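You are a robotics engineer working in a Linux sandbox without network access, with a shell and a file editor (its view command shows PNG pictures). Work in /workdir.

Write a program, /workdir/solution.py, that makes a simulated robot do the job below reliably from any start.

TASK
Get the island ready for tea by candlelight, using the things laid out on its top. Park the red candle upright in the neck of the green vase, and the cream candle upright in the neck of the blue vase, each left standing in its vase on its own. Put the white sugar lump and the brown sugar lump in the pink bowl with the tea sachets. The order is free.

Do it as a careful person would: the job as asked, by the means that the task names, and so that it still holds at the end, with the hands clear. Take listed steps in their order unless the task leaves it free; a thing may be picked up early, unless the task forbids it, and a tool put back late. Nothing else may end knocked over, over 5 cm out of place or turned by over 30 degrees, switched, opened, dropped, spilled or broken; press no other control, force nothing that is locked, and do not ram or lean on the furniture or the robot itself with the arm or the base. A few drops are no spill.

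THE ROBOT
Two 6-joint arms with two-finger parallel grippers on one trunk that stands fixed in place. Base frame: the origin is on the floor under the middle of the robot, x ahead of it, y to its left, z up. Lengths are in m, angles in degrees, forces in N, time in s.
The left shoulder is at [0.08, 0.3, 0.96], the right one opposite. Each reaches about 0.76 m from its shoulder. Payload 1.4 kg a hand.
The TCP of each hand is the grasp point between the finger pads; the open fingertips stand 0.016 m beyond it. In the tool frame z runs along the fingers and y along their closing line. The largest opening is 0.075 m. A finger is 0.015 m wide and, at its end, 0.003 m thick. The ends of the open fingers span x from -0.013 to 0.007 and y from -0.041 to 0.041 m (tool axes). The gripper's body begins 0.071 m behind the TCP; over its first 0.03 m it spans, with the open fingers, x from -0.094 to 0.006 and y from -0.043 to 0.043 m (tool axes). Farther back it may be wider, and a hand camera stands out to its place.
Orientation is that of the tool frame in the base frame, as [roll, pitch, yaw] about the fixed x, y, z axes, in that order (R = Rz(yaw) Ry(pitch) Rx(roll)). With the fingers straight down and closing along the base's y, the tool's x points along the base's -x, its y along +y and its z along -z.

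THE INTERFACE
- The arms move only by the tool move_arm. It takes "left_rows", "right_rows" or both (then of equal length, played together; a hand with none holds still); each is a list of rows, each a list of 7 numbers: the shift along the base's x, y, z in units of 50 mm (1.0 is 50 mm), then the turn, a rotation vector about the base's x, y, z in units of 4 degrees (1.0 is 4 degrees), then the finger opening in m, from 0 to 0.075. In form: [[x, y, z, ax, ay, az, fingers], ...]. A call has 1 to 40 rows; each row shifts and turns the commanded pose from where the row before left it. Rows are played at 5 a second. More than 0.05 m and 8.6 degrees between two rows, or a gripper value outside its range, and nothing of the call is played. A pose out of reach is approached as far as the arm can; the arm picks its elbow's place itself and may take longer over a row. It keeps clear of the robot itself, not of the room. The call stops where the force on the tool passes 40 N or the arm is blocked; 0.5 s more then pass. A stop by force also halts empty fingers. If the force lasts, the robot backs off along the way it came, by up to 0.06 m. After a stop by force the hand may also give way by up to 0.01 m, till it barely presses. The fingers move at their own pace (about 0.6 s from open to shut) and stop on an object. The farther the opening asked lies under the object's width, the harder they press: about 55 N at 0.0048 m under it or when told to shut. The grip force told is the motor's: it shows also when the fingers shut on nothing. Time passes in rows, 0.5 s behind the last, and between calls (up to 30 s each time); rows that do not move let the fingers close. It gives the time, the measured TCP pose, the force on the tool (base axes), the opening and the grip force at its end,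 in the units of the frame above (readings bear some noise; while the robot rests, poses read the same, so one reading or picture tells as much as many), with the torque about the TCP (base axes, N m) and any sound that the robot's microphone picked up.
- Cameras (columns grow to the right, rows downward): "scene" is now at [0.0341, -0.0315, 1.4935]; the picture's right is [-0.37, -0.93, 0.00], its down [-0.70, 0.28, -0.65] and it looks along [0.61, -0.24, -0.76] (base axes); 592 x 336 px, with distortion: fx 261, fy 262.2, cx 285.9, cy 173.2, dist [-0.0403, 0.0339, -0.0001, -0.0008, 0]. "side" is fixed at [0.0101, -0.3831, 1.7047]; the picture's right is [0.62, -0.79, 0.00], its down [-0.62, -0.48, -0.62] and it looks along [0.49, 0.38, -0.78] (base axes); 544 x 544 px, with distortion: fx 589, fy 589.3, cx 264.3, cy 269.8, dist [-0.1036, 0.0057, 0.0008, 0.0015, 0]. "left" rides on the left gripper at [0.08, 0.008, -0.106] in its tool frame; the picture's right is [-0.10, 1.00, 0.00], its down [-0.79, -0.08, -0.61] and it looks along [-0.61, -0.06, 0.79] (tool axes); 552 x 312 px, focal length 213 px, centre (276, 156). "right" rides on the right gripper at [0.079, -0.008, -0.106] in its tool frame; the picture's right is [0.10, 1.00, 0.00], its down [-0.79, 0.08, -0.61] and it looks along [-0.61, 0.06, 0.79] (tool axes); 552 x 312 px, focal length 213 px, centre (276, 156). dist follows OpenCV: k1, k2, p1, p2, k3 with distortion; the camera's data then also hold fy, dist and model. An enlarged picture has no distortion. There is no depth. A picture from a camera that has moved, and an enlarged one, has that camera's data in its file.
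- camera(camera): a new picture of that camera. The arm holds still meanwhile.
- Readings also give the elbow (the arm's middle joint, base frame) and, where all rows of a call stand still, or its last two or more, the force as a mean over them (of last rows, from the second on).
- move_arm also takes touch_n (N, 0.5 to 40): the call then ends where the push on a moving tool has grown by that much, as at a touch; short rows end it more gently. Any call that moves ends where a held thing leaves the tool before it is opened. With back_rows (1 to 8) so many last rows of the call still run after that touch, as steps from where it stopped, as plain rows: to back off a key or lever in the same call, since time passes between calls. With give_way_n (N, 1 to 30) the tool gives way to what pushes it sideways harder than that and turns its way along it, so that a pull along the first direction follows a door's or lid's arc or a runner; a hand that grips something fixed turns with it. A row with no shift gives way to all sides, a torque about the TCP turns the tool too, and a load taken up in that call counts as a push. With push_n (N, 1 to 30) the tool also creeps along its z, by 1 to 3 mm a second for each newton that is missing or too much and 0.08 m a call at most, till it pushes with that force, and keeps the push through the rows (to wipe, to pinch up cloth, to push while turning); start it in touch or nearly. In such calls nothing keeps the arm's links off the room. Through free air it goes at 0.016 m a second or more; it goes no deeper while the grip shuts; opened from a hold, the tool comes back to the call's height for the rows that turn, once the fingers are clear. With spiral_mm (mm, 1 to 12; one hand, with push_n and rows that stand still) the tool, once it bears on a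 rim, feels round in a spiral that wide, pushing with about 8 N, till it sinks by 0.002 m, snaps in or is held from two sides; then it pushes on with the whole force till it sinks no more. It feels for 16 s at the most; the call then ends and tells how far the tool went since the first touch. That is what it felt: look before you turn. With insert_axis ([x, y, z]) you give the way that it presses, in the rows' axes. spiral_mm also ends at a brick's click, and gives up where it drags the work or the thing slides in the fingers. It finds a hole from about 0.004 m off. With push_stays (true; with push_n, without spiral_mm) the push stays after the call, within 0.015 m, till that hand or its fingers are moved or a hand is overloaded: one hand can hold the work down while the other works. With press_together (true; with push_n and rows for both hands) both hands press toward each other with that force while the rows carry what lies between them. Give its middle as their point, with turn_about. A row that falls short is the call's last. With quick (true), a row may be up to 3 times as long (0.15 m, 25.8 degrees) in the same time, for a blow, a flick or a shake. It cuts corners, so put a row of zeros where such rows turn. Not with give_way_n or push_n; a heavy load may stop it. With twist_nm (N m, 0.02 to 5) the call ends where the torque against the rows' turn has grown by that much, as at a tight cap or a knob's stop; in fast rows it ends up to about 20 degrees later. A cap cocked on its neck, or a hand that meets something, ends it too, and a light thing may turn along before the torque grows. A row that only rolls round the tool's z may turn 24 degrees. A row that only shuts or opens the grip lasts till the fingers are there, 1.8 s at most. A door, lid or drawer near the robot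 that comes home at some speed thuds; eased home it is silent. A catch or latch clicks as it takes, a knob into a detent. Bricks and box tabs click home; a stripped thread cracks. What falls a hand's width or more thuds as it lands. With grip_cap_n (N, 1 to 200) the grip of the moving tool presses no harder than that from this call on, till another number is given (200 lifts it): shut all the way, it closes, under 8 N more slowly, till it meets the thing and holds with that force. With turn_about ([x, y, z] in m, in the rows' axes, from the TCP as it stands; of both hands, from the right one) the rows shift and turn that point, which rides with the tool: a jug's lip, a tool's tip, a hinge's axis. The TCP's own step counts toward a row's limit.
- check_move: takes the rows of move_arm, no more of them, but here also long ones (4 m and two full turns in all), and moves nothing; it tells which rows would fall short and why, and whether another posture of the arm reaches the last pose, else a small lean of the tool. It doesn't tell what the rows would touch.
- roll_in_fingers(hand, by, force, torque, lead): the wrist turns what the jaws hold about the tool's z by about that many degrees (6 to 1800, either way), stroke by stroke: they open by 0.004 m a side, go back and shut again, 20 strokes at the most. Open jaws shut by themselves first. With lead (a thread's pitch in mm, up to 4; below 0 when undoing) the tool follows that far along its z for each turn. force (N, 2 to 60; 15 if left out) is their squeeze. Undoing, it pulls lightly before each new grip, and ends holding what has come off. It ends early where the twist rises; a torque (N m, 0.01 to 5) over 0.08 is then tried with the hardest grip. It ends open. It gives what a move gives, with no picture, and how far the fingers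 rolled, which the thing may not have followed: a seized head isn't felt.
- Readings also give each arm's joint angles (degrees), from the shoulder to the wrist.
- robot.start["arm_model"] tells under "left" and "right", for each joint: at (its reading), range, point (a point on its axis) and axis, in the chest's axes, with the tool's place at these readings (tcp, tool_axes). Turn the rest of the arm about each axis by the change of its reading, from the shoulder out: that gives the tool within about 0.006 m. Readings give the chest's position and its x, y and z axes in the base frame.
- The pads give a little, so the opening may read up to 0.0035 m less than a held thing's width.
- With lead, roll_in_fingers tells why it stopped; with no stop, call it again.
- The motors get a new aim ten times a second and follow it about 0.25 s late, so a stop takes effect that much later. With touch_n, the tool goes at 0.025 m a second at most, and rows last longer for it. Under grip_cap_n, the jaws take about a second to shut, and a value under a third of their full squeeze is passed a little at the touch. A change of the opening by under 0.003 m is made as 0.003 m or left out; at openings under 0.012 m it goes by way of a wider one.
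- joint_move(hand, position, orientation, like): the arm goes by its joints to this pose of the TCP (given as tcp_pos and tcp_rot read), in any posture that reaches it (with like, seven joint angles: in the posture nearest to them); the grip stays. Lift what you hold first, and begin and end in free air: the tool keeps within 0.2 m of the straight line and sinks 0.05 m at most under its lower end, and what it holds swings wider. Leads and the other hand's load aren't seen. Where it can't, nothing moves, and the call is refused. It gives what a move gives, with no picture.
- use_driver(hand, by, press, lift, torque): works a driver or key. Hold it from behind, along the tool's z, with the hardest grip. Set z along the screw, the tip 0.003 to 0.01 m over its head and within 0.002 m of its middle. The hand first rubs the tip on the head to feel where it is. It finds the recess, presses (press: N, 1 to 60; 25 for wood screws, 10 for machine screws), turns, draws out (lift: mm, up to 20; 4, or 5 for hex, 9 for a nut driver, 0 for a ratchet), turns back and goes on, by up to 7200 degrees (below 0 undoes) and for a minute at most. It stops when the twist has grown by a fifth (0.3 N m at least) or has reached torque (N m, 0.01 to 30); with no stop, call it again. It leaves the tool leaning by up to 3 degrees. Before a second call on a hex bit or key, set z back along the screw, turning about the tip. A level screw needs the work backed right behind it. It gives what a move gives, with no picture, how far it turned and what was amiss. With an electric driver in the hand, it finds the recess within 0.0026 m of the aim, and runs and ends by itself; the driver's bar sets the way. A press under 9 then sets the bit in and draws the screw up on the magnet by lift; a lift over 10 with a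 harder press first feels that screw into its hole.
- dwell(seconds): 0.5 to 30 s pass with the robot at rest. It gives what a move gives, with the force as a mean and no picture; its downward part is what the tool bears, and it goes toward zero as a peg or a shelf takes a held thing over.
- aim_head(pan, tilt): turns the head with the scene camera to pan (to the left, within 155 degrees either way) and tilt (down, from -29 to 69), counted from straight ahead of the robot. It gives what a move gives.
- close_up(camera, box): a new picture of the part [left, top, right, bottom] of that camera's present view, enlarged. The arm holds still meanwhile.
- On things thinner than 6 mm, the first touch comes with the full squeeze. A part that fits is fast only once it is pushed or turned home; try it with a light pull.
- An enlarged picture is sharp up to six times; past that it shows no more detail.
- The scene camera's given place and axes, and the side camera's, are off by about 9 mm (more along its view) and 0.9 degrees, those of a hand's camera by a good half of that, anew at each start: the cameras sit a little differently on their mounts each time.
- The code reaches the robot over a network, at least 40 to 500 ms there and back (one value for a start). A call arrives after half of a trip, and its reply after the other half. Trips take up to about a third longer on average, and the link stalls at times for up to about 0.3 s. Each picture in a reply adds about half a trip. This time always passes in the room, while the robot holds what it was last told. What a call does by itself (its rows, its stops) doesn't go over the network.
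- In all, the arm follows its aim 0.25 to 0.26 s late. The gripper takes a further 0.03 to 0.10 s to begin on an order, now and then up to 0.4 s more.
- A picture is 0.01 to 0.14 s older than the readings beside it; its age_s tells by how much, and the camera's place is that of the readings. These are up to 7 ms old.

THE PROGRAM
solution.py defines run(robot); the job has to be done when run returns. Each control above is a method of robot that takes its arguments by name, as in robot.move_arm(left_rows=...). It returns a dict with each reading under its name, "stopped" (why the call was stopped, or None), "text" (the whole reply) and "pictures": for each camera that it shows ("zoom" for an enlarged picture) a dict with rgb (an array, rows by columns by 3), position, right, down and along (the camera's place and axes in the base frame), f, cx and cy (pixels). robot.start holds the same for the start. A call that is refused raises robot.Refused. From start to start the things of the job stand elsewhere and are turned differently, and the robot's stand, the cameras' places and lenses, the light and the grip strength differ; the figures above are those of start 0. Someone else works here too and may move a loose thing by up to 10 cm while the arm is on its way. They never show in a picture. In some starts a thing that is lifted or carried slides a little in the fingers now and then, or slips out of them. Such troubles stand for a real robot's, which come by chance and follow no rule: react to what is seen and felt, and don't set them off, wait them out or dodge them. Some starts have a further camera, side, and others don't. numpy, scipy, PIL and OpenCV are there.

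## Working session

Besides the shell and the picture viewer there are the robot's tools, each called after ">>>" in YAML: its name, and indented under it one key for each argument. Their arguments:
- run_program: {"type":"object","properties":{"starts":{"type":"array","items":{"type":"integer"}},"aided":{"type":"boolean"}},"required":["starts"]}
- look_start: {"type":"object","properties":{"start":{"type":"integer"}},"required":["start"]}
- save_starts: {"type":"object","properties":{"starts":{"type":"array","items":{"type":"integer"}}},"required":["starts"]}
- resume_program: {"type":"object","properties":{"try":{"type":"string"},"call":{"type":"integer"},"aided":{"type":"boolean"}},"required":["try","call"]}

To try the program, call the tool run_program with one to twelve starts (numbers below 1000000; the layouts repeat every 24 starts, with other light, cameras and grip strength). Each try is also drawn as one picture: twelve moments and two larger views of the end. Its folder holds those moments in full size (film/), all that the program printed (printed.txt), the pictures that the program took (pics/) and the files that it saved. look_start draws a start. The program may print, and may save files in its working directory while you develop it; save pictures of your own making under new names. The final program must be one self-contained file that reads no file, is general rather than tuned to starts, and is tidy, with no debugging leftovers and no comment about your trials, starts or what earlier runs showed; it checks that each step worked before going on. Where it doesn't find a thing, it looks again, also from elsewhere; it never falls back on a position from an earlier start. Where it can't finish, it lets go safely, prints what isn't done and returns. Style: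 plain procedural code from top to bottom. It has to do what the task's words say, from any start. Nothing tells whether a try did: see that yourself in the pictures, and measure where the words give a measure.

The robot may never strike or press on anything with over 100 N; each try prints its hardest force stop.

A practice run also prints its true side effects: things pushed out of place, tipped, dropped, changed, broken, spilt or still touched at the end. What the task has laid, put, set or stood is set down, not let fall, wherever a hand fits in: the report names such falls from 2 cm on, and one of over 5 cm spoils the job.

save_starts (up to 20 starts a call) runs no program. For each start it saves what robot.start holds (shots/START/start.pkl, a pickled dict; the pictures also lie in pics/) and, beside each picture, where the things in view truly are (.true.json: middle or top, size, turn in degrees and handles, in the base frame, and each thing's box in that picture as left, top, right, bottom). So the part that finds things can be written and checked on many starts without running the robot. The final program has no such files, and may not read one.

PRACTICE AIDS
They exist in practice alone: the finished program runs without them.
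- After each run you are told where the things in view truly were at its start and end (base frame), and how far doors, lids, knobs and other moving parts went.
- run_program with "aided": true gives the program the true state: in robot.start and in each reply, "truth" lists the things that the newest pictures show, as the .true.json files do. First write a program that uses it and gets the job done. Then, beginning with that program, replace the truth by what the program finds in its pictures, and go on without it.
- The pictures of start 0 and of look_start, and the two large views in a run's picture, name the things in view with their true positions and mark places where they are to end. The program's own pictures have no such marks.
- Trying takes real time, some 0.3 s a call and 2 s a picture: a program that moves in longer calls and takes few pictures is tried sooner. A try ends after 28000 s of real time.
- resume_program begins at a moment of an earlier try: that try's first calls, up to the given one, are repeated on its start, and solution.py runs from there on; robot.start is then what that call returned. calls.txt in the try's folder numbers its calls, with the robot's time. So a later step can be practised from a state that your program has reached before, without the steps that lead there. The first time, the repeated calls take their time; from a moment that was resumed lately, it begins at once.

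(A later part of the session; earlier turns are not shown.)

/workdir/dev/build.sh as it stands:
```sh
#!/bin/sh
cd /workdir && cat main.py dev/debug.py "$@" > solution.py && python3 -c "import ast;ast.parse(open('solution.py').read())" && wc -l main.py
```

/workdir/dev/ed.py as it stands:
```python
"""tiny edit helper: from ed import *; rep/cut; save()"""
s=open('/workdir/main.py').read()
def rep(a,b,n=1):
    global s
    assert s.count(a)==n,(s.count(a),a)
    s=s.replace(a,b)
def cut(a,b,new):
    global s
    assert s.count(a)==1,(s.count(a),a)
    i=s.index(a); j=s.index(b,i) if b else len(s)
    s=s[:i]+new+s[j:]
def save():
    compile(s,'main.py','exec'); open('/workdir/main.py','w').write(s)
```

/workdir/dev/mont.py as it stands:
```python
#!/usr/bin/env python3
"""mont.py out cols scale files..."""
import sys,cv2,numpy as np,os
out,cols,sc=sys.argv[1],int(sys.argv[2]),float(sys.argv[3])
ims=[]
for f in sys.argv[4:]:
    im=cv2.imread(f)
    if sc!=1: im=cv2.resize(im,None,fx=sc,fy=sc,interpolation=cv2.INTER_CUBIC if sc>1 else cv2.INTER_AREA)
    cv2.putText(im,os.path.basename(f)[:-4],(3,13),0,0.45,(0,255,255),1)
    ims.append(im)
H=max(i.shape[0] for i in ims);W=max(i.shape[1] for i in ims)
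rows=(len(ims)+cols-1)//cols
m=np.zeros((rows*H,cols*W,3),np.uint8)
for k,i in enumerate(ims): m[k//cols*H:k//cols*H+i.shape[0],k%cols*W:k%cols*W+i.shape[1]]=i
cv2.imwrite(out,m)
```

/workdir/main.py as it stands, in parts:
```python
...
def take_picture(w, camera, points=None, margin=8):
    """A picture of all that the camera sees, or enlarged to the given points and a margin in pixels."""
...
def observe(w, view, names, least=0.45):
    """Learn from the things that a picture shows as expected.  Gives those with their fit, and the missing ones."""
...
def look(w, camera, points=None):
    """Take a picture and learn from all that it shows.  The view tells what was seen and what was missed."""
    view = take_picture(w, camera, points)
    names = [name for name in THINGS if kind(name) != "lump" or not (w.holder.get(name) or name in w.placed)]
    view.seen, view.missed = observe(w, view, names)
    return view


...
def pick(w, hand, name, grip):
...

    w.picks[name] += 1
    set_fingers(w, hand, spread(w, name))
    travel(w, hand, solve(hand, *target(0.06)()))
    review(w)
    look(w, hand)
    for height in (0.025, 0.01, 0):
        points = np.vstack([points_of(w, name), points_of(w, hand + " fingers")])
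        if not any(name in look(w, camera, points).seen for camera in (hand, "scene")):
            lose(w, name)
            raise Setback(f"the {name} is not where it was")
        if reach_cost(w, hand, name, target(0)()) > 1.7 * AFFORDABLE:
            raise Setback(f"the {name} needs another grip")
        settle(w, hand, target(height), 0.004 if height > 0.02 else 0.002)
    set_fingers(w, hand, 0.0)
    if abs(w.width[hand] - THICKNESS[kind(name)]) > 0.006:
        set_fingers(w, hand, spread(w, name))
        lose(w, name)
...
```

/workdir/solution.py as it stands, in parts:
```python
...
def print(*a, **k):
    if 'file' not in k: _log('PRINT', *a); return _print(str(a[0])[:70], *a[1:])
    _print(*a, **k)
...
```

```bash
cd /workdir/dev && python3 - <<'E'
from ed import *
rep('''        if not any(name in look(w, camera, points).seen for camera in (hand, "scene")):
''','''        if not any(name in observe(w, take_picture(w, camera, points), [name])[0] for camera in (hand, "scene")):
''')
save()
E
cd /workdir; awk 'length>120' main.py | wc -l; cat dev/debug.py; sh dev/build.sh
```

```text
0


# ================================================================ DEV HOOK (not part of the final program)
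import pickle as _pickle, time as _time, traceback as _tb
np.set_printoptions(precision=1, suppress=True, linewidth=200)
_D = SimpleNamespace(log=None, n=0, truth=[], calls=0, t=0, w=None, last=None, pics=[])
def _log(*a):
    if _D.log is None: _D.log = open('log.txt', 'w')
    print(f'[c{_D.calls} t{_D.t:.0f} cpu{_time.process_time():.0f}]', *a, file=_D.log, flush=True)
class _Robot:
    def __init__(s, r): s._r = r; s.start = r.start; s.Refused = r.Refused
    def __getattr__(s, k):
        f = getattr(s._r, k)
        def g(**kw):
            rep = f(**kw); _D.calls += 1; _D.t = rep.get('t', _D.t); _D.last = rep
            if rep.get('truth'): _D.truth = rep['truth']
            if k == 'move_arm':
                h = 'left' if 'left_rows' in kw else 'right'
                _log('   move', h, len(kw[h + '_rows']), 'q', rep[h + '_joint angles'], 'F', rep[h + '_contact_force'], 'w', rep[h + '_gripper_width'], rep[h + '_finger_force'], (rep['stopped'] or '')[:90], [l for l in rep['text'].splitlines() if 'sound' in l or 'heard' in l or 'reach' in l] or '', {a: rep[a] for a in rep if 'sound' in a or 'heard' in a} or '')
            return rep
        return g
def _truth_of(w, name):
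    key = {'vase': 'vase', 'bowl': 'tea bowl', 'candle': 'dinner candle', 'lump': 'brown sugar lump' if name[0] == 'b' else 'sugar lump'}[kind(name)]
    tr = _D.truth['things'] if isinstance(_D.truth, dict) else _D.truth
    c = [t for t in tr if t['name'] == key and 'centre' in t]
    if not c: return None
    p = place_of(w, name)
    return min(c, key=lambda t: np.linalg.norm(np.array(t['centre'][:2]) - p[:2]))
def _err(w, name):
    if kind(name) == 'fingers' or name not in w.turned: return ''
    t = _truth_of(w, name)
    p, R = thing_pose(w, name)
    if t is None: return f'at {p*1000}'
    e = (p - t['centre']) * 1000
    if kind(name) in ('vase', 'bowl'): return f'e{e[:2]}'
    yaw = np.degrees(np.arctan2(R[1, 0], R[0, 0])); m = 90 if kind(name) == 'lump' else 360
    return f"e{e} yaw{(yaw - t.get('yaw', 0) + m / 2) % m - m / 2:.0f}" + (f" tilt est{np.degrees(np.arcsin(R[2,0])):.1f} true{t.get('tilt')}" if kind(name) == 'candle' and (t.get('tilt') or w.holder[name]) else '')
_take_picture, _view_of = take_picture, view_of
def view_of(camera, picture):
    v = _view_of(camera, picture); v.rgb = picture['rgb']; v.picture = picture; return v
def take_picture(w, camera, points=None, margin=8):
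    v = _take_picture(w, camera, points, margin); _D.n += 1; v.n = _D.n
    cv2.imwrite(f'v{v.n:03d}_{camera}.jpg', v.rgb[..., ::-1])
    if _SAVE:
        st = {k: x for k, x in vars(w).items() if k not in ('robot', 'room', 'head')}
        _pickle.dump((st, v.camera, v.picture, w.wood.get(camera), _D.truth), open(f'v{v.n:03d}.pkl', 'wb'))
    return v
def _draw(w, view, good, bad):
    im = view.rgb[..., ::-1].copy()
    for names, col in ((good, (0, 255, 0)), (bad, (255, 0, 255))):
        for name in names:
            if name in w.turned or kind(name) == 'fingers':
                for u in visible_outline(w, view, name, w.x)[1]: im[int(round(u[1])), int(round(u[0]))] = col
    cv2.imwrite(f'v{view.n:03d}_{view.camera}.jpg', im, [cv2.IMWRITE_JPEG_QUALITY, 95])
_match, _observe, _find_in, _map_table, _route, _new_world = match, observe, find_in, map_table, route, new_world
def match(w, view, names):
    r = _match(w, view, names); _D.q = r[2]; _D.qs.update({k: v for k, v in r[2].items()}); _D.view = view
    if len(names) == 1: _D.tried.append((view.n, round(float(r[2].get(names[0], -1)), 2)))
    return r
_D.qs = {}; _D.tried = []
def observe(w, view, names, *a, **k):
    _D.qs = {}
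    seen, missed = _observe(w, view, names, *a, **k)
    if _D.quiet: return seen, missed
    _log(f'v{view.n} {view.camera} f{view.f:.0f}', '; '.join(f"{n} {_D.qs[n]:.2f} {_err(w, n)}" for n in seen), ('MISSED ' + '; '.join(f'{n} {_D.qs.get(n,-1):.2f}' for n in missed)) if missed else '')
    _draw(w, view, seen, missed)
    return seen, missed
def find_in(w, view, name, *a, **k):
    _D.tried = []
    ok = _find_in(w, view, name, *a, **k)
    _log(f'find {name} in v{view.n}', ok, _D.tried, _err(w, name))
    if ok: _draw(w, _D.view, [name], [])
    return ok
def map_table(w):
    _map_table(w); cv2.imwrite('room.png', np.clip(w.room * 1500 + 60 * (w.room > 0), 0, 255).astype(np.uint8)[::-1, ::-1]); np.save('room.npy', w.room)
def route(w, hand, goal, margin):
    t = _time.process_time(); q = _route(w, hand, goal, margin); c = clearance(w, hand, q)
    _log(f'route {hand} to', np.degrees(goal), 'clear', c[::len(c) // 8] * 1000, f'min {c.min()*1000:.0f} cpu {_time.process_time() - t:.1f}')
    return q
def new_world(robot):
    _D.w = _new_world(robot); return _D.w
def _state(w):
    sd = np.sqrt(np.diag(w.cov))
    for k in SLOT:
        if kind(k) in ('mount', 'offset'):
            u = np.array([1000] * 3 + [1 / DEG] * 3) if kind(k) == 'mount' else 1 / DEG
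            _log(k, w.x[SLOT[k]] * u, '+-', sd[SLOT[k]] * u)
def _wrap(fn):
    f = globals().get(fn)
    if f is None: return
    def g(w, *a, **k):
        _log('>>', fn, *[x for x in a if isinstance(x, str)])
        r = f(w, *a, **k)
        if fn in ('calibrate',): _state(w)
        return r
    globals()[fn] = g
for _fn in ('calibrate', 'survey', 'fetch', 'pick', 'deliver', 'set_down', 'put_in_bowl', 'stand_in_vase', 'find', 'clear_hand'): _wrap(_fn)
_print = print
def print(*a, **k):
    if 'file' not in k: _log('PRINT', *a); return _print(str(a[0])[:70], *a[1:])
    _print(*a, **k)
_SAVE = True
_run = run
def run(robot):
    try:
        _run(_Robot(robot))
    except BaseException:
        _log(_tb.format_exc()); raise
    finally:
        if _D.w is not None: _state(_D.w)
        _print('calls', _D.calls, 'pics', _D.n, 't', _D.t, 'cpu', round(_time.process_time()))
_settle, _glide, _plan_pick, _plan_bowl, _plan_vase, _plan_spot = settle, glide, plan_pick, plan_bowl, plan_vase, plan_spot
def glide(w, hand, p, R, **k):
    q0 = joints(w, hand); _glide(w, hand, p, R, **k); a = tool_pose(w, hand)
    _log('   glide asked', np.degrees(solve(hand, p, R) - q0), 'miss', (a[0] - p) * 1000, 'dq', np.degrees(joints(w, hand) - solve(hand, p, R)), 'lead', np.degrees(w.aim[hand] - w.read[hand]))
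def plan_pick(w, name):
    t = _time.process_time(); _D.quiet = True; rs = _plan_pick(w, name); _D.quiet = False
    r = min(rs, key=lambda r: r[0], default=None)
    _log('plan_pick', name, r and f"{r[0]:.2f} {r[1]} {r[2][0] * 1000} q{np.degrees(solve(r[1], *compose(thing_pose(w, name), r[2]))).round()}", f'cpu {_time.process_time() - t:.1f}')
    return rs
_D.quiet = False
def plan_bowl(w, hand, *a):
    r = _plan_bowl(w, hand, *a); _D.quiet or _log('  plan_bowl', hand, r[0][:3] * 1000, np.degrees(r[0][3:]), f'{r[1]:.2f}'); return r
def plan_vase(w, hand, name, *a):
    r = _plan_vase(w, hand, name, *a)
    if not _D.quiet: _log('  plan_vase', hand, np.degrees(r[0][:2]), f'{r[0][2]*1000:.0f} {r[1]:.2f}')
    return r
def plan_spot(w, hand, name, *a):
    r = _plan_spot(w, hand, name, *a); _log('  plan_spot', hand, r[0][:2] * 1000, f'{np.degrees(r[0][2]):.0f} {r[1]:.2f}'); return r
_find_at_goal = find_at_goal
def find_at_goal(w, name):
    r = _find_at_goal(w, name); _log('AT GOAL', name, r, _err(w, name)); return r
_final_grips = final_grips
def final_grips(w, name):
    q = _D.quiet; _D.quiet = True; r = _final_grips(w, name); _D.quiet = q; return r
_check_load = check_load
def check_load(w, hand, name, *a):
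    p0, R0 = own_pose(w, name); _D.quiet = True; _check_load(w, hand, name, *a); _D.quiet = False; p, R = own_pose(w, name)
    _log(f'check_load v{_D.n}', name, p0 * 1000, '->', p * 1000, 'turn', np.degrees(Rotation.from_matrix(R @ R0.T).as_rotvec()), _err(w, name))
1570 main.py
```

>>> run_program:
  starts: [312,315,316,318,319,320,321,322,323,326,330,335]

```text
start 312: the program ran to its end; ended at 570 s after 283 calls; force stops 0; side effects: none; picture: runs/020_start312/film.png
truly, at the start (base frame, m): dinner candle middle [0.495, -0.14, 0.92], turned -180.0 degrees; vase top [0.55, -0.25, 0.914], turned -180.0 degrees; dinner candle middle [0.495, -0.06, 0.92], turned -180.0 degrees; vase top [0.55, 0.04, 0.914], turned -180.0 degrees; sugar lump middle [0.485, 0.054, 0.917], turned 90.0 degrees; tea bowl middle [0.768, -0.105, 0.955], turned 180.0 degrees; brown sugar lump middle [0.383, -0.27, 0.917], turned -94.0 degrees; vase middle [0.55, -0.25, 0.99], turned -180.0 degrees; vase middle [0.55, 0.04, 0.99], turned -180.0 degrees; near island cupboard door middle [0.375, -0.175, 0.508], turned to 0.0 degrees (shut 0.0, open 100.0)
truly, at the end (base frame, m): dinner candle middle [0.545, -0.251, 1.019], turned -113.0 degrees; vase top [0.55, -0.25, 0.914], turned 180.0 degrees; dinner candle middle [0.553, 0.038, 1.019], turned -123.0 degrees; vase top [0.55, 0.04, 0.914], turned -180.0 degrees; sugar lump middle [0.757, -0.098, 0.973], turned 119.0 degrees; tea bowl middle [0.768, -0.105, 0.955], turned 180.0 degrees; brown sugar lump middle [0.76, -0.121, 0.973], turned -88.0 degrees
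truly, parts that move: near island cupboard door turns from 0 (shut) to 100 (open) degrees: 0 at the start, 0 to 0 on the way, 0 at the end; rear left hob knob turns from 0 (shut) to 150 (open) degrees: 0 at the start, 0 to 0 on the way, 0 at the end
calls 283 pics 129 t 569.3 cpu 58

start 315: the program ran to its end; ended at 747 s after 319 calls; force stops 0; side effects: none; picture: runs/020_start315/film.png
truly, at the start (base frame, m): dinner candle middle [0.495, -0.14, 0.92], turned -180.0 degrees; dinner candle middle [0.495, -0.06, 0.92], turned -180.0 degrees; vase top [0.55, 0.04, 0.914], turned -180.0 degrees; sugar lump middle [0.385, 0.123, 0.917], turned 137.0 degrees; tea bowl middle [0.768, -0.105, 0.955], turned 180.0 degrees; brown sugar lump middle [0.402, -0.196, 0.917], turned -106.0 degrees; vase middle [0.55, -0.25, 0.99], turned -180.0 degrees; vase middle [0.55, 0.04, 0.99], turned -180.0 degrees; near island cupboard door middle [0.375, -0.175, 0.508], turned to 0.0 degrees (shut 0.0, open 100.0)
truly, at the end (base frame, m): dinner candle middle [0.548, -0.253, 1.019], turned -108.0 degrees; dinner candle middle [0.55, 0.041, 1.019], turned -72.0 degrees; vase top [0.55, 0.04, 0.914], turned -180.0 degrees; sugar lump middle [0.757, -0.094, 0.973], turned 115.0 degrees; tea bowl middle [0.768, -0.105, 0.955], turned 180.0 degrees; brown sugar lump middle [0.731, -0.138, 0.953], turned -57.0 degrees
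truly, parts that move: near island cupboard door turns from 0 (shut) to 100 (open) degrees: 0 at the start, 0 to 0 on the way, 0 at the end; rear left hob knob turns from 0 (shut) to 150 (open) degrees: 0 at the start, 0 to 0 on the way, 0 at the end
setback: the cream candle is not where it was
calls 319 pics 141 t 745.1 cpu 66

start 316: the program ran to its end; ended at 612 s after 311 calls; force stops 0; side effects: none; picture: runs/020_start316/film.png
truly, at the start (base frame, m): dinner candle middle [0.495, -0.14, 0.92], turned -180.0 degrees; dinner candle middle [0.495, -0.06, 0.92], turned -180.0 degrees; vase top [0.55, 0.04, 0.914], turned -180.0 degrees; sugar lump middle [0.471, 0.001, 0.917], turned -11.0 degrees; tea bowl middle [0.768, -0.105, 0.955], turned 180.0 degrees; brown sugar lump middle [0.414, -0.317, 0.917], turned -119.0 degrees; vase middle [0.55, -0.25, 0.99], turned -180.0 degrees; vase middle [0.55, 0.04, 0.99], turned -180.0 degrees; near island cupboard door middle [0.375, -0.175, 0.508], turned to 0.0 degrees (shut 0.0, open 100.0)
truly, at the end (base frame, m): dinner candle middle [0.548, -0.251, 1.019], turned -133.0 degrees; dinner candle middle [0.551, 0.038, 1.019], turned -67.0 degrees; vase top [0.55, 0.04, 0.914], turned 180.0 degrees; sugar lump middle [0.755, -0.089, 0.973], turned 19.0 degrees; tea bowl middle [0.768, -0.105, 0.955], turned 180.0 degrees; brown sugar lump middle [0.755, -0.125, 0.972], turned -73.0 degrees
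truly, parts that move: near island cupboard door turns from 0 (shut) to 100 (open) degrees: 0 at the start, 0 to 0 on the way, 0 at the end; rear left hob knob turns from 0 (shut) to 150 (open) degrees: 0 at the start, 0 to 0 on the way, 0 at the end
setback: the cream candle is not where it was
calls 311 pics 141 t 611.1 cpu 65

start 318: the program ran to its end; ended at 573 s after 297 calls; force stops 0; side effects: none; picture: runs/020_start318/film.png
truly, at the start (base frame, m): dinner candle middle [0.495, -0.14, 0.92], turned -180.0 degrees; dinner candle middle [0.495, -0.06, 0.92], turned -180.0 degrees; vase top [0.55, 0.04, 0.914], turned -180.0 degrees; sugar lump middle [0.41, 0.083, 0.917], turned -172.0 degrees; tea bowl middle [0.768, -0.105, 0.955], turned 180.0 degrees; brown sugar lump middle [0.52, -0.328, 0.917], turned -44.0 degrees; vase middle [0.55, -0.25, 0.99], turned -180.0 degrees; vase middle [0.55, 0.04, 0.99], turned -180.0 degrees; near island cupboard door middle [0.375, -0.175, 0.508], turned to 0.0 degrees (shut 0.0, open 100.0)
truly, at the end (base frame, m): dinner candle middle [0.548, -0.25, 1.019], turned -90.0 degrees; dinner candle middle [0.549, 0.038, 1.019], turned -86.0 degrees; vase top [0.55, 0.04, 0.914], turned -180.0 degrees; sugar lump middle [0.767, -0.094, 0.973], turned -157.0 degrees; tea bowl middle [0.768, -0.105, 0.955], turned 180.0 degrees; brown sugar lump middle [0.764, -0.113, 0.972], turned -87.0 degrees
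truly, parts that move: near island cupboard door turns from 0 (shut) to 100 (open) degrees: 0 at the start, 0 to 0 on the way, 0 at the end
calls 297 pics 129 t 573.0 cpu 65

start 319: the program ran to its end; ended at 653 s after 298 calls; force stops 0; side effects: none; picture: runs/020_start319/film.png
truly, at the start (base frame, m): dinner candle middle [0.495, -0.14, 0.92], turned -180.0 degrees; dinner candle middle [0.495, -0.06, 0.92], turned -180.0 degrees; vase top [0.55, 0.04, 0.914], turned -180.0 degrees; sugar lump middle [0.471, 0.128, 0.917], turned 130.0 degrees; tea bowl middle [0.768, -0.105, 0.955], turned 180.0 degrees; brown sugar lump middle [0.446, -0.308, 0.917], turned -78.0 degrees; vase middle [0.55, -0.25, 0.99], turned -180.0 degrees; vase middle [0.55, 0.04, 0.99], turned -180.0 degrees; near island cupboard door middle [0.375, -0.175, 0.508], turned to 0.0 degrees (shut 0.0, open 100.0)
truly, at the end (base frame, m): dinner candle middle [0.551, -0.252, 1.019], turned -108.0 degrees; dinner candle middle [0.555, 0.041, 1.019], turned -53.0 degrees; vase top [0.55, 0.04, 0.914], turned 180.0 degrees; sugar lump middle [0.768, -0.098, 0.973], turned 86.0 degrees; tea bowl middle [0.768, -0.105, 0.955], turned 180.0 degrees; brown sugar lump middle [0.752, -0.119, 0.971], turned 42.0 degrees
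truly, parts that move: near island cupboard door turns from 0 (shut) to 100 (open) degrees: 0 at the start, 0 to 0 on the way, 0 at the end; rear left hob knob turns from 0 (shut) to 150 (open) degrees: 0 at the start, 0 to 0 on the way, 0 at the end
calls 298 pics 129 t 651.8 cpu 64

start 320: the program ran to its end; ended at 550 s after 290 calls; force stops 0; side effects: none; picture: runs/020_start320/film.png
truly, at the start (base frame, m): dinner candle middle [0.495, -0.14, 0.92], turned -180.0 degrees; dinner candle middle [0.495, -0.06, 0.92], turned -180.0 degrees; vase top [0.55, 0.04, 0.914], turned -180.0 degrees; sugar lump middle [0.489, 0.115, 0.917], turned 105.0 degrees; tea bowl middle [0.768, -0.105, 0.955], turned 180.0 degrees; brown sugar lump middle [0.433, -0.265, 0.917], turned -128.0 degrees; vase middle [0.55, -0.25, 0.99], turned -180.0 degrees; vase middle [0.55, 0.04, 0.99], turned -180.0 degrees; near island cupboard door middle [0.375, -0.175, 0.508], turned to 0.0 degrees (shut 0.0, open 100.0)
truly, at the end (base frame, m): dinner candle middle [0.549, -0.25, 1.019], turned -128.0 degrees; dinner candle middle [0.553, 0.037, 1.019], turned -119.0 degrees; vase top [0.55, 0.04, 0.914], turned -180.0 degrees; sugar lump middle [0.758, -0.101, 0.972], turned 117.0 degrees; tea bowl middle [0.768, -0.105, 0.955], turned 180.0 degrees; brown sugar lump middle [0.775, -0.123, 0.972], turned 174.0 degrees
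truly, parts that move: near island cupboard door turns from 0 (shut) to 100 (open) degrees: 0 at the start, 0 to 0 on the way, 0 at the end; rear left hob knob turns from 0 (shut) to 150 (open) degrees: 0 at the start, 0 to 0 on the way, 0 at the end
calls 290 pics 129 t 550.1 cpu 58

start 321: the program ran to its end; ended at 695 s after 296 calls; force stops 0; side effects: none; picture: runs/020_start321/film.png
truly, at the start (base frame, m): dinner candle middle [0.495, -0.14, 0.92], turned -180.0 degrees; dinner candle middle [0.495, -0.06, 0.92], turned -180.0 degrees; vase top [0.55, 0.04, 0.914], turned -180.0 degrees; sugar lump middle [0.474, 0.111, 0.917], turned 138.0 degrees; tea bowl middle [0.768, -0.105, 0.955], turned 180.0 degrees; brown sugar lump middle [0.393, -0.105, 0.917], turned -155.0 degrees; vase middle [0.55, -0.25, 0.99], turned -180.0 degrees; vase middle [0.55, 0.04, 0.99], turned -180.0 degrees; near island cupboard door middle [0.375, -0.175, 0.508], turned to 0.0 degrees (shut 0.0, open 100.0)
truly, at the end (base frame, m): dinner candle middle [0.549, -0.25, 1.019], turned -99.0 degrees; dinner candle middle [0.556, 0.04, 1.019], turned -116.0 degrees; vase top [0.55, 0.04, 0.914], turned 180.0 degrees; sugar lump middle [0.756, -0.097, 0.972], turned 119.0 degrees; tea bowl middle [0.768, -0.105, 0.955], turned 180.0 degrees; brown sugar lump middle [0.76, -0.126, 0.972], turned -85.0 degrees
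truly, parts that move: near island cupboard door turns from 0 (shut) to 100 (open) degrees: 0 at the start, 0 to 0 on the way, 0 at the end; rear left hob knob turns from 0 (shut) to 150 (open) degrees: 0 at the start, 0 to 0 on the way, 0 at the end
setback: the red candle moved
calls 296 pics 138 t 693.9 cpu 69

start 322: the program ran to its end; ended at 737 s after 309 calls; force stops 0; side effects: none; picture: runs/020_start322/film.png
truly, at the start (base frame, m): dinner candle middle [0.495, -0.14, 0.92], turned -180.0 degrees; dinner candle middle [0.495, -0.06, 0.92], turned -180.0 degrees; vase top [0.55, 0.04, 0.914], turned -180.0 degrees; sugar lump middle [0.421, 0.055, 0.917], turned -176.0 degrees; tea bowl middle [0.768, -0.105, 0.955], turned 180.0 degrees; brown sugar lump middle [0.458, -0.098, 0.917], turned 115.0 degrees; vase middle [0.55, -0.25, 0.99], turned -180.0 degrees; vase middle [0.55, 0.04, 0.99], turned -180.0 degrees; near island cupboard door middle [0.375, -0.175, 0.508], turned to 0.0 degrees (shut 0.0, open 100.0)
truly, at the end (base frame, m): dinner candle middle [0.552, -0.249, 1.019], turned -108.0 degrees; dinner candle middle [0.552, 0.041, 1.019], turned -61.0 degrees; vase top [0.55, 0.04, 0.914], turned 180.0 degrees; sugar lump middle [0.76, -0.099, 0.973], turned 179.0 degrees; tea bowl middle [0.768, -0.105, 0.955], turned 180.0 degrees; brown sugar lump middle [0.763, -0.119, 0.973], turned 87.0 degrees
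truly, parts that move: near island cupboard door turns from 0 (shut) to 100 (open) degrees: 0 at the start, 0 to 0 on the way, 0 at the end; rear left hob knob turns from 0 (shut) to 150 (open) degrees: 0 at the start, 0 to 0 on the way, 0 at the end
setback: the cream candle has slipped out of the fingers
calls 309 pics 137 t 735.1 cpu 66

start 323: the program ran to its end; ended at 665 s after 302 calls; force stops 0; side effects: none; picture: runs/020_start323/film.png
truly, at the start (base frame, m): dinner candle middle [0.495, -0.14, 0.92], turned -180.0 degrees; dinner candle middle [0.495, -0.06, 0.92], turned -180.0 degrees; sugar lump middle [0.512, 0.113, 0.917], turned -54.0 degrees; tea bowl middle [0.768, -0.105, 0.955], turned 180.0 degrees; brown sugar lump middle [0.489, -0.176, 0.917], turned -110.0 degrees; vase middle [0.55, -0.25, 0.99], turned -180.0 degrees; vase middle [0.55, 0.04, 0.99], turned -180.0 degrees; near island cupboard door middle [0.375, -0.175, 0.508], turned to 0.0 degrees (shut 0.0, open 100.0)
truly, at the end (base frame, m): dinner candle middle [0.548, -0.251, 1.019], turned -96.0 degrees; dinner candle middle [0.55, 0.037, 1.019], turned -139.0 degrees; sugar lump middle [0.762, -0.09, 0.973], turned -51.0 degrees; tea bowl middle [0.768, -0.105, 0.955], turned -180.0 degrees; brown sugar lump middle [0.758, -0.111, 0.973], turned 49.0 degrees
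truly, parts that move: near island cupboard door turns from 0 (shut) to 100 (open) degrees: 0 at the start, 0 to 0 on the way, 0 at the end; rear left hob knob turns from 0 (shut) to 150 (open) degrees: 0 at the start, 0 to 0 on the way, 0 at the end
setback: the red candle moved
calls 302 pics 139 t 664.0 cpu 72

start 326: the program ran to its end; ended at 610 s after 309 calls; force stops 0; side effects: none; picture: runs/020_start326/film.png
truly, at the start (base frame, m): dinner candle middle [0.495, -0.14, 0.92], turned -180.0 degrees; dinner candle middle [0.495, -0.06, 0.92], turned -180.0 degrees; vase top [0.55, 0.04, 0.914], turned -180.0 degrees; sugar lump middle [0.433, 0.102, 0.917], turned -164.0 degrees; tea bowl middle [0.768, -0.105, 0.955], turned 180.0 degrees; brown sugar lump middle [0.396, -0.208, 0.917], turned -30.0 degrees; vase middle [0.55, -0.25, 0.99], turned -180.0 degrees; vase middle [0.55, 0.04, 0.99], turned -180.0 degrees; near island cupboard door middle [0.375, -0.175, 0.508], turned to 0.0 degrees (shut 0.0, open 100.0)
truly, at the end (base frame, m): dinner candle middle [0.549, -0.248, 1.019], turned -49.0 degrees; dinner candle middle [0.552, 0.04, 1.019], turned -62.0 degrees; vase top [0.55, 0.04, 0.914], turned 180.0 degrees; sugar lump middle [0.761, -0.092, 0.973], turned -151.0 degrees; tea bowl middle [0.768, -0.105, 0.955], turned -180.0 degrees; brown sugar lump middle [0.76, -0.117, 0.973], turned -131.0 degrees
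truly, parts that move: near island cupboard door turns from 0 (shut) to 100 (open) degrees: 0 at the start, 0 to 0 on the way, 0 at the end; rear left hob knob turns from 0 (shut) to 150 (open) degrees: 0 at the start, 0 to 0 on the way, 0 at the end
setback: the red candle has slipped out of the fingers
calls 309 pics 142 t 609.8 cpu 73

start 330: the program ran to its end; ended at 607 s after 297 calls; force stops 0; side effects: none; picture: runs/020_start330/film.png
truly, at the start (base frame, m): dinner candle middle [0.495, -0.14, 0.92], turned -180.0 degrees; dinner candle middle [0.495, -0.06, 0.92], turned -180.0 degrees; vase top [0.55, 0.04, 0.914], turned -180.0 degrees; sugar lump middle [0.438, 0.08, 0.917], turned 2.0 degrees; tea bowl middle [0.768, -0.105, 0.955], turned 180.0 degrees; brown sugar lump middle [0.454, -0.187, 0.917], turned 107.0 degrees; vase middle [0.55, -0.25, 0.99], turned -180.0 degrees; vase middle [0.55, 0.04, 0.99], turned -180.0 degrees; near island cupboard door middle [0.375, -0.175, 0.508], turned to 0.0 degrees (shut 0.0, open 100.0)
truly, at the end (base frame, m): dinner candle middle [0.546, -0.249, 1.019], turned -101.0 degrees; dinner candle middle [0.548, 0.041, 1.019], turned -140.0 degrees; vase top [0.55, 0.04, 0.914], turned -180.0 degrees; sugar lump middle [0.764, -0.102, 0.973], turned -1.0 degrees; tea bowl middle [0.768, -0.105, 0.955], turned -180.0 degrees; brown sugar lump middle [0.766, -0.128, 0.971], turned 80.0 degrees
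truly, parts that move: near island cupboard door turns from 0 (shut) to 100 (open) degrees: 0 at the start, 0 to 0 on the way, 0 at the end; rear left hob knob turns from 0 (shut) to 150 (open) degrees: 0 at the start, 0 to 0 on the way, 0 at the end
calls 297 pics 129 t 605.8 cpu 62

start 335: the program ran to its end; ended at 746 s after 337 calls; force stops 0; side effects: none; picture: runs/020_start335/film.png
truly, at the start (base frame, m): dinner candle middle [0.495, -0.09, 0.92], turned -180.0 degrees; dinner candle middle [0.495, -0.01, 0.92], turned -180.0 degrees; vase top [0.55, 0.09, 0.914], turned -180.0 degrees; sugar lump middle [0.422, 0.118, 0.917], turned 0.0 degrees; tea bowl middle [0.768, -0.055, 0.955], turned 180.0 degrees; brown sugar lump middle [0.479, -0.186, 0.917], turned -59.0 degrees; vase middle [0.55, 0.09, 0.99], turned -180.0 degrees; vase middle [0.55, -0.2, 0.99], turned -180.0 degrees; rear left hob knob middle [0.447, -0.755, 0.928], turned to 0.0 degrees (shut 0.0, open 150.0); front left burner cap middle [0.59, -0.665, 0.941], turned -180.0 degrees
truly, at the end (base frame, m): dinner candle middle [0.55, -0.199, 1.019], turned -158.0 degrees; dinner candle middle [0.551, 0.089, 1.019], turned -65.0 degrees; vase top [0.55, 0.09, 0.914], turned 180.0 degrees; sugar lump middle [0.76, -0.045, 0.973], turned -59.0 degrees; tea bowl middle [0.768, -0.055, 0.955], turned -180.0 degrees; brown sugar lump middle [0.72, -0.078, 0.958], turned -64.0 degrees; rear left hob knob middle [0.447, -0.755, 0.928], turned to 0.0 degrees (shut 0.0, open 150.0)
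truly, parts that move: rear left hob knob turns from 0 (shut) to 150 (open) degrees: 0 at the start, 0 to 0 on the way, 0 at the end; near island cupboard door turns from 0 (shut) to 100 (open) degrees: 0 at the start, 0 to 0 on the way, 0 at the end
setback: the red candle has slipped out of the fingers
setback: the red candle has slipped out of the fingers
calls 337 pics 155 t 745.0 cpu 81
```

```bash
cd /workdir; cat dev/lg.sh; for s in 315 316; do echo "== $s"; grep -v "   move\|   glide" runs/020_start$s/log.txt | grep -B9 -A7 "not where it was" | cut -c1-230; done
```

```text
#!/bin/sh
# lg.sh run pattern before after [width]
grep -v '   move\|   glide' /workdir/runs/$1/log.txt | sed 's/ e\[[^]]*\]//g; s/ yaw-*[0-9]*//g; s/ cpu[0-9]*\]/]/' | grep -m1 -B$3 -A$4 "$2" | cut -c1-${5:-200}
== 315
[c202 t472 cpu40]   plan_spot left [407.1 -17.8] 85 0.17
[c202 t472 cpu41]   plan_spot right [ 405.2 -186.1] 269 0.15
[c202 t472 cpu41] plan_pick cream candle 0.58 right [ 5.1 -0.   9. ] q[32. 41. 60. 56. 12. 28.] cpu 1.3
[c202 t472 cpu41] >> pick right cream candle
[c203 t477 cpu42] route right to [32.5 40.7 48.1 69.5 12.6 28.5] clear [ 54.9  64.1  90.4 120.1 137.1  61.6  47.2  60.1  31.4] min 31 cpu 1.6
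[c205 t486 cpu42] v92 scene f605 blue vase 0.86 at [552.4  52.4 910.1]; red candle 1.00 at [ 559.6 -242.6 1020.4] 
[c206 t486 cpu43] v93 right f213 blue vase 0.85 at [552.4  52.4 910.1]; green vase 0.86 at [ 561.2 -239.   909.8]; pink bowl 0.97 at [775.7 -87.2 910.4] MISSED cream candle 0.00
[c207 t486 cpu43] v94 right f306  MISSED cream candle 0.00
[c208 t486 cpu43] v95 scene f1062  
[c208 t486 cpu43] PRINT setback: the cream candle is not where it was
[c208 t486 cpu43] >> find cream candle
[c208 t486 cpu44] route right to [-70. -15.  75.  75.   0.   0.] clear [ 37.8  65.8  60.6  65.3 136.5 144.2 122.5  76.2  53.6] min 38 cpu 1.3
[c211 t502 cpu44] v96 scene f892 blue vase 0.84 at [552.4  52.3 910.1] 
[c212 t502 cpu44] v97 scene f892 blue vase 0.84 at [552.4  52.3 910.1] 
[c213 t502 cpu44] v98 scene f852 blue vase 0.84 at [552.4  52.2 910.1] 
[c214 t502 cpu45] v99 scene f904 blue vase 0.84 at [552.3  52.2 910.1] 
[c215 t502 cpu45] v100 scene f944 blue vase 0.85 at [552.3  52.2 910.1] 
== 316
[c210 t413 cpu38]   plan_spot left [ 486.1 -106. ] -213 0.15
[c210 t413 cpu39]   plan_spot right [ 401.7 -198.6] 268 0.15
[c210 t413 cpu39] plan_pick cream candle 0.58 right [ 5.1 -0.   9. ] q[31. 40. 63. 55. 13. 29.] cpu 1.5
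[c210 t413 cpu39] >> pick right cream candle
[c211 t417 cpu40] route right to [31.9 38.8 51.3 68.4 12.9 29.5] clear [ 54.7  62.7  87.  119.8 138.4  56.1  44.   66.3  31.2] min 31 cpu 1.4
[c213 t426 cpu40] v92 scene f623 blue vase 0.84 at [552.9  42.  910. ]; red candle 1.00 at [ 551.7 -250.9 1020.3] 
[c214 t426 cpu40] v93 right f213 blue vase 0.89 at [552.9  42.1 910. ]; green vase 0.81 at [ 553.  -248.9  909.9]; pink bowl 0.98 at [ 772.4 -103.7  910.5] MISSED cream candle 0.00
[c215 t426 cpu41] v94 right f322  MISSED cream candle 0.00
[c216 t426 cpu41] v95 scene f1108  
[c216 t426 cpu41] PRINT setback: the cream candle is not where it was
[c216 t426 cpu41] >> find cream candle
[c216 t426 cpu42] route right to [-70. -15.  75.  75.   0.   0.] clear [ 36.4  81.9  47.6 103.1 138.1 116.   84.2  61.3  53.5] min 36 cpu 1.3
[c218 t436 cpu42] v96 scene f946 blue vase 0.86 at [552.9  42.1 910. ] 
[c219 t436 cpu42] v97 scene f940 blue vase 0.86 at [552.8  42.1 910. ] 
[c220 t436 cpu42] v98 scene f903 blue vase 0.86 at [552.8  42.1 909.9] 
[c221 t436 cpu43] v99 scene f954 blue vase 0.86 at [552.8  42.1 909.9] 
[c222 t436 cpu43] v100 scene f997 blue vase 0.85 at [552.8  42.1 909.9] 
```

```bash
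cd /workdir; diff main.py dev/main_019.py; wc -l main.py solution.py; ls runs | tail -14
```

```text
1393c1393
<         if not any(name in observe(w, take_picture(w, camera, points), [name])[0] for camera in (hand, "scene")):
---
>         if not any(name in look(w, camera, points).seen for camera in (hand, "scene")):
  1570 main.py
  1709 solution.py
  3279 total
019_start238
019_start239
020_start312
020_start315
020_start316
020_start318
020_start319
020_start320
020_start321
020_start322
020_start323
020_start326
020_start330
020_start335
```

```bash
cd /workdir; for s in 315 316; do echo "== $s"; grep "find cream candle in" runs/020_start$s/log.txt | cut -c1-200; done; python3 dev/mont.py /tmp/m1.png 2 1 runs/020_start315/v093_right.jpg runs/020_start315/v094_right.jpg runs/020_start316/v093_right.jpg runs/020_start316/v094_right.jpg
```

```text
== 315
[c20 t30 cpu3] find cream candle in v11 True [(12, 1.0), (12, 0.83)] at [494.7 -59.5 920. ]
[c217 t502 cpu45] find cream candle in v101 True [(102, 0.97), (102, 0.81)] at [579.1 -16.8 920. ]
== 316
[c20 t26 cpu3] find cream candle in v11 True [(12, 0.99), (12, 0.84)] at [493.3 -69.1 920. ]
[c224 t436 cpu43] find cream candle in v101 True [(102, 0.99), (102, 0.85)] at [ 447.8 -122.1  920. ]
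```

View /tmp/m1.png

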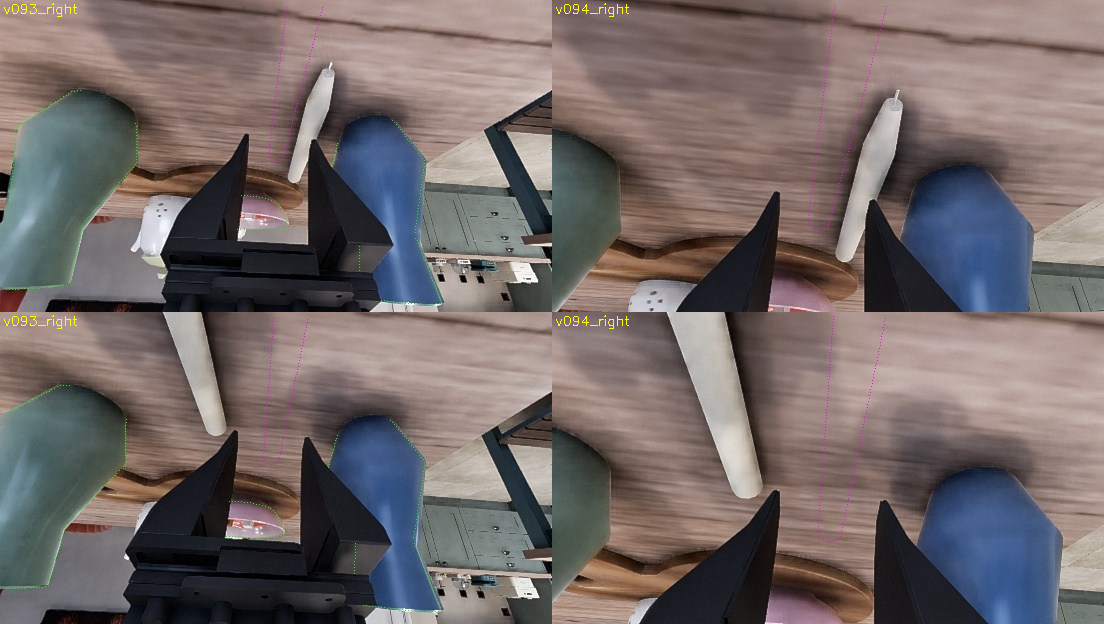

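```bash
cd /workdir; cp main.py dev/main_020.py; cp main.py solution.py; grep -n "open(\|pickle\|truth\|imwrite\|import " solution.py; grep -n "#" solution.py | cut -c1-150; python3 -c "import ast;ast.parse(open('solution.py').read());print('ok')"; md5sum main.py solution.py
```

```text
7:from types import SimpleNamespace
9:import cv2
10:import numpy as np
11:from scipy.spatial.transform import Rotation
27:# ---------------------------------------------------------------- the arms
153:# ---------------------------------------------------------------- the things
170:# Each shape is a list of convex pieces.  A candle's x axis runs from its foot to its wick.
217:# ---------------------------------------------------------------- what the robot believes
218:# One Gaussian holds it all, six numbers a slot: the errors of the cameras' mounts, the joints' fixed
219:# offsets and their play, and the pose of each thing (in the tool's frame while it is held).
358:# ---------------------------------------------------------------- pictures
505:# ---------------------------------------------------------------- fitting outlines to pictures
711:# ---------------------------------------------------------------- keeping clear
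816:# ---------------------------------------------------------------- moving
902:# ---------------------------------------------------------------- finding things
1117:# ---------------------------------------------------------------- planning
1118:# A grip is the tool's pose in the frame of the thing that it holds.  Costs are 0 where there is room
1119:# all round and about 1 at a touch or at a joint's limit.
1123:ROCKING = 0.016  # how far a tilted lump rocks sideways as it lands, in m a radian
1328:# ---------------------------------------------------------------- handling
ok
d4bc73f8cad80d46b54560a722c85a01  main.py
d4bc73f8cad80d46b54560a722c85a01  solution.py
```

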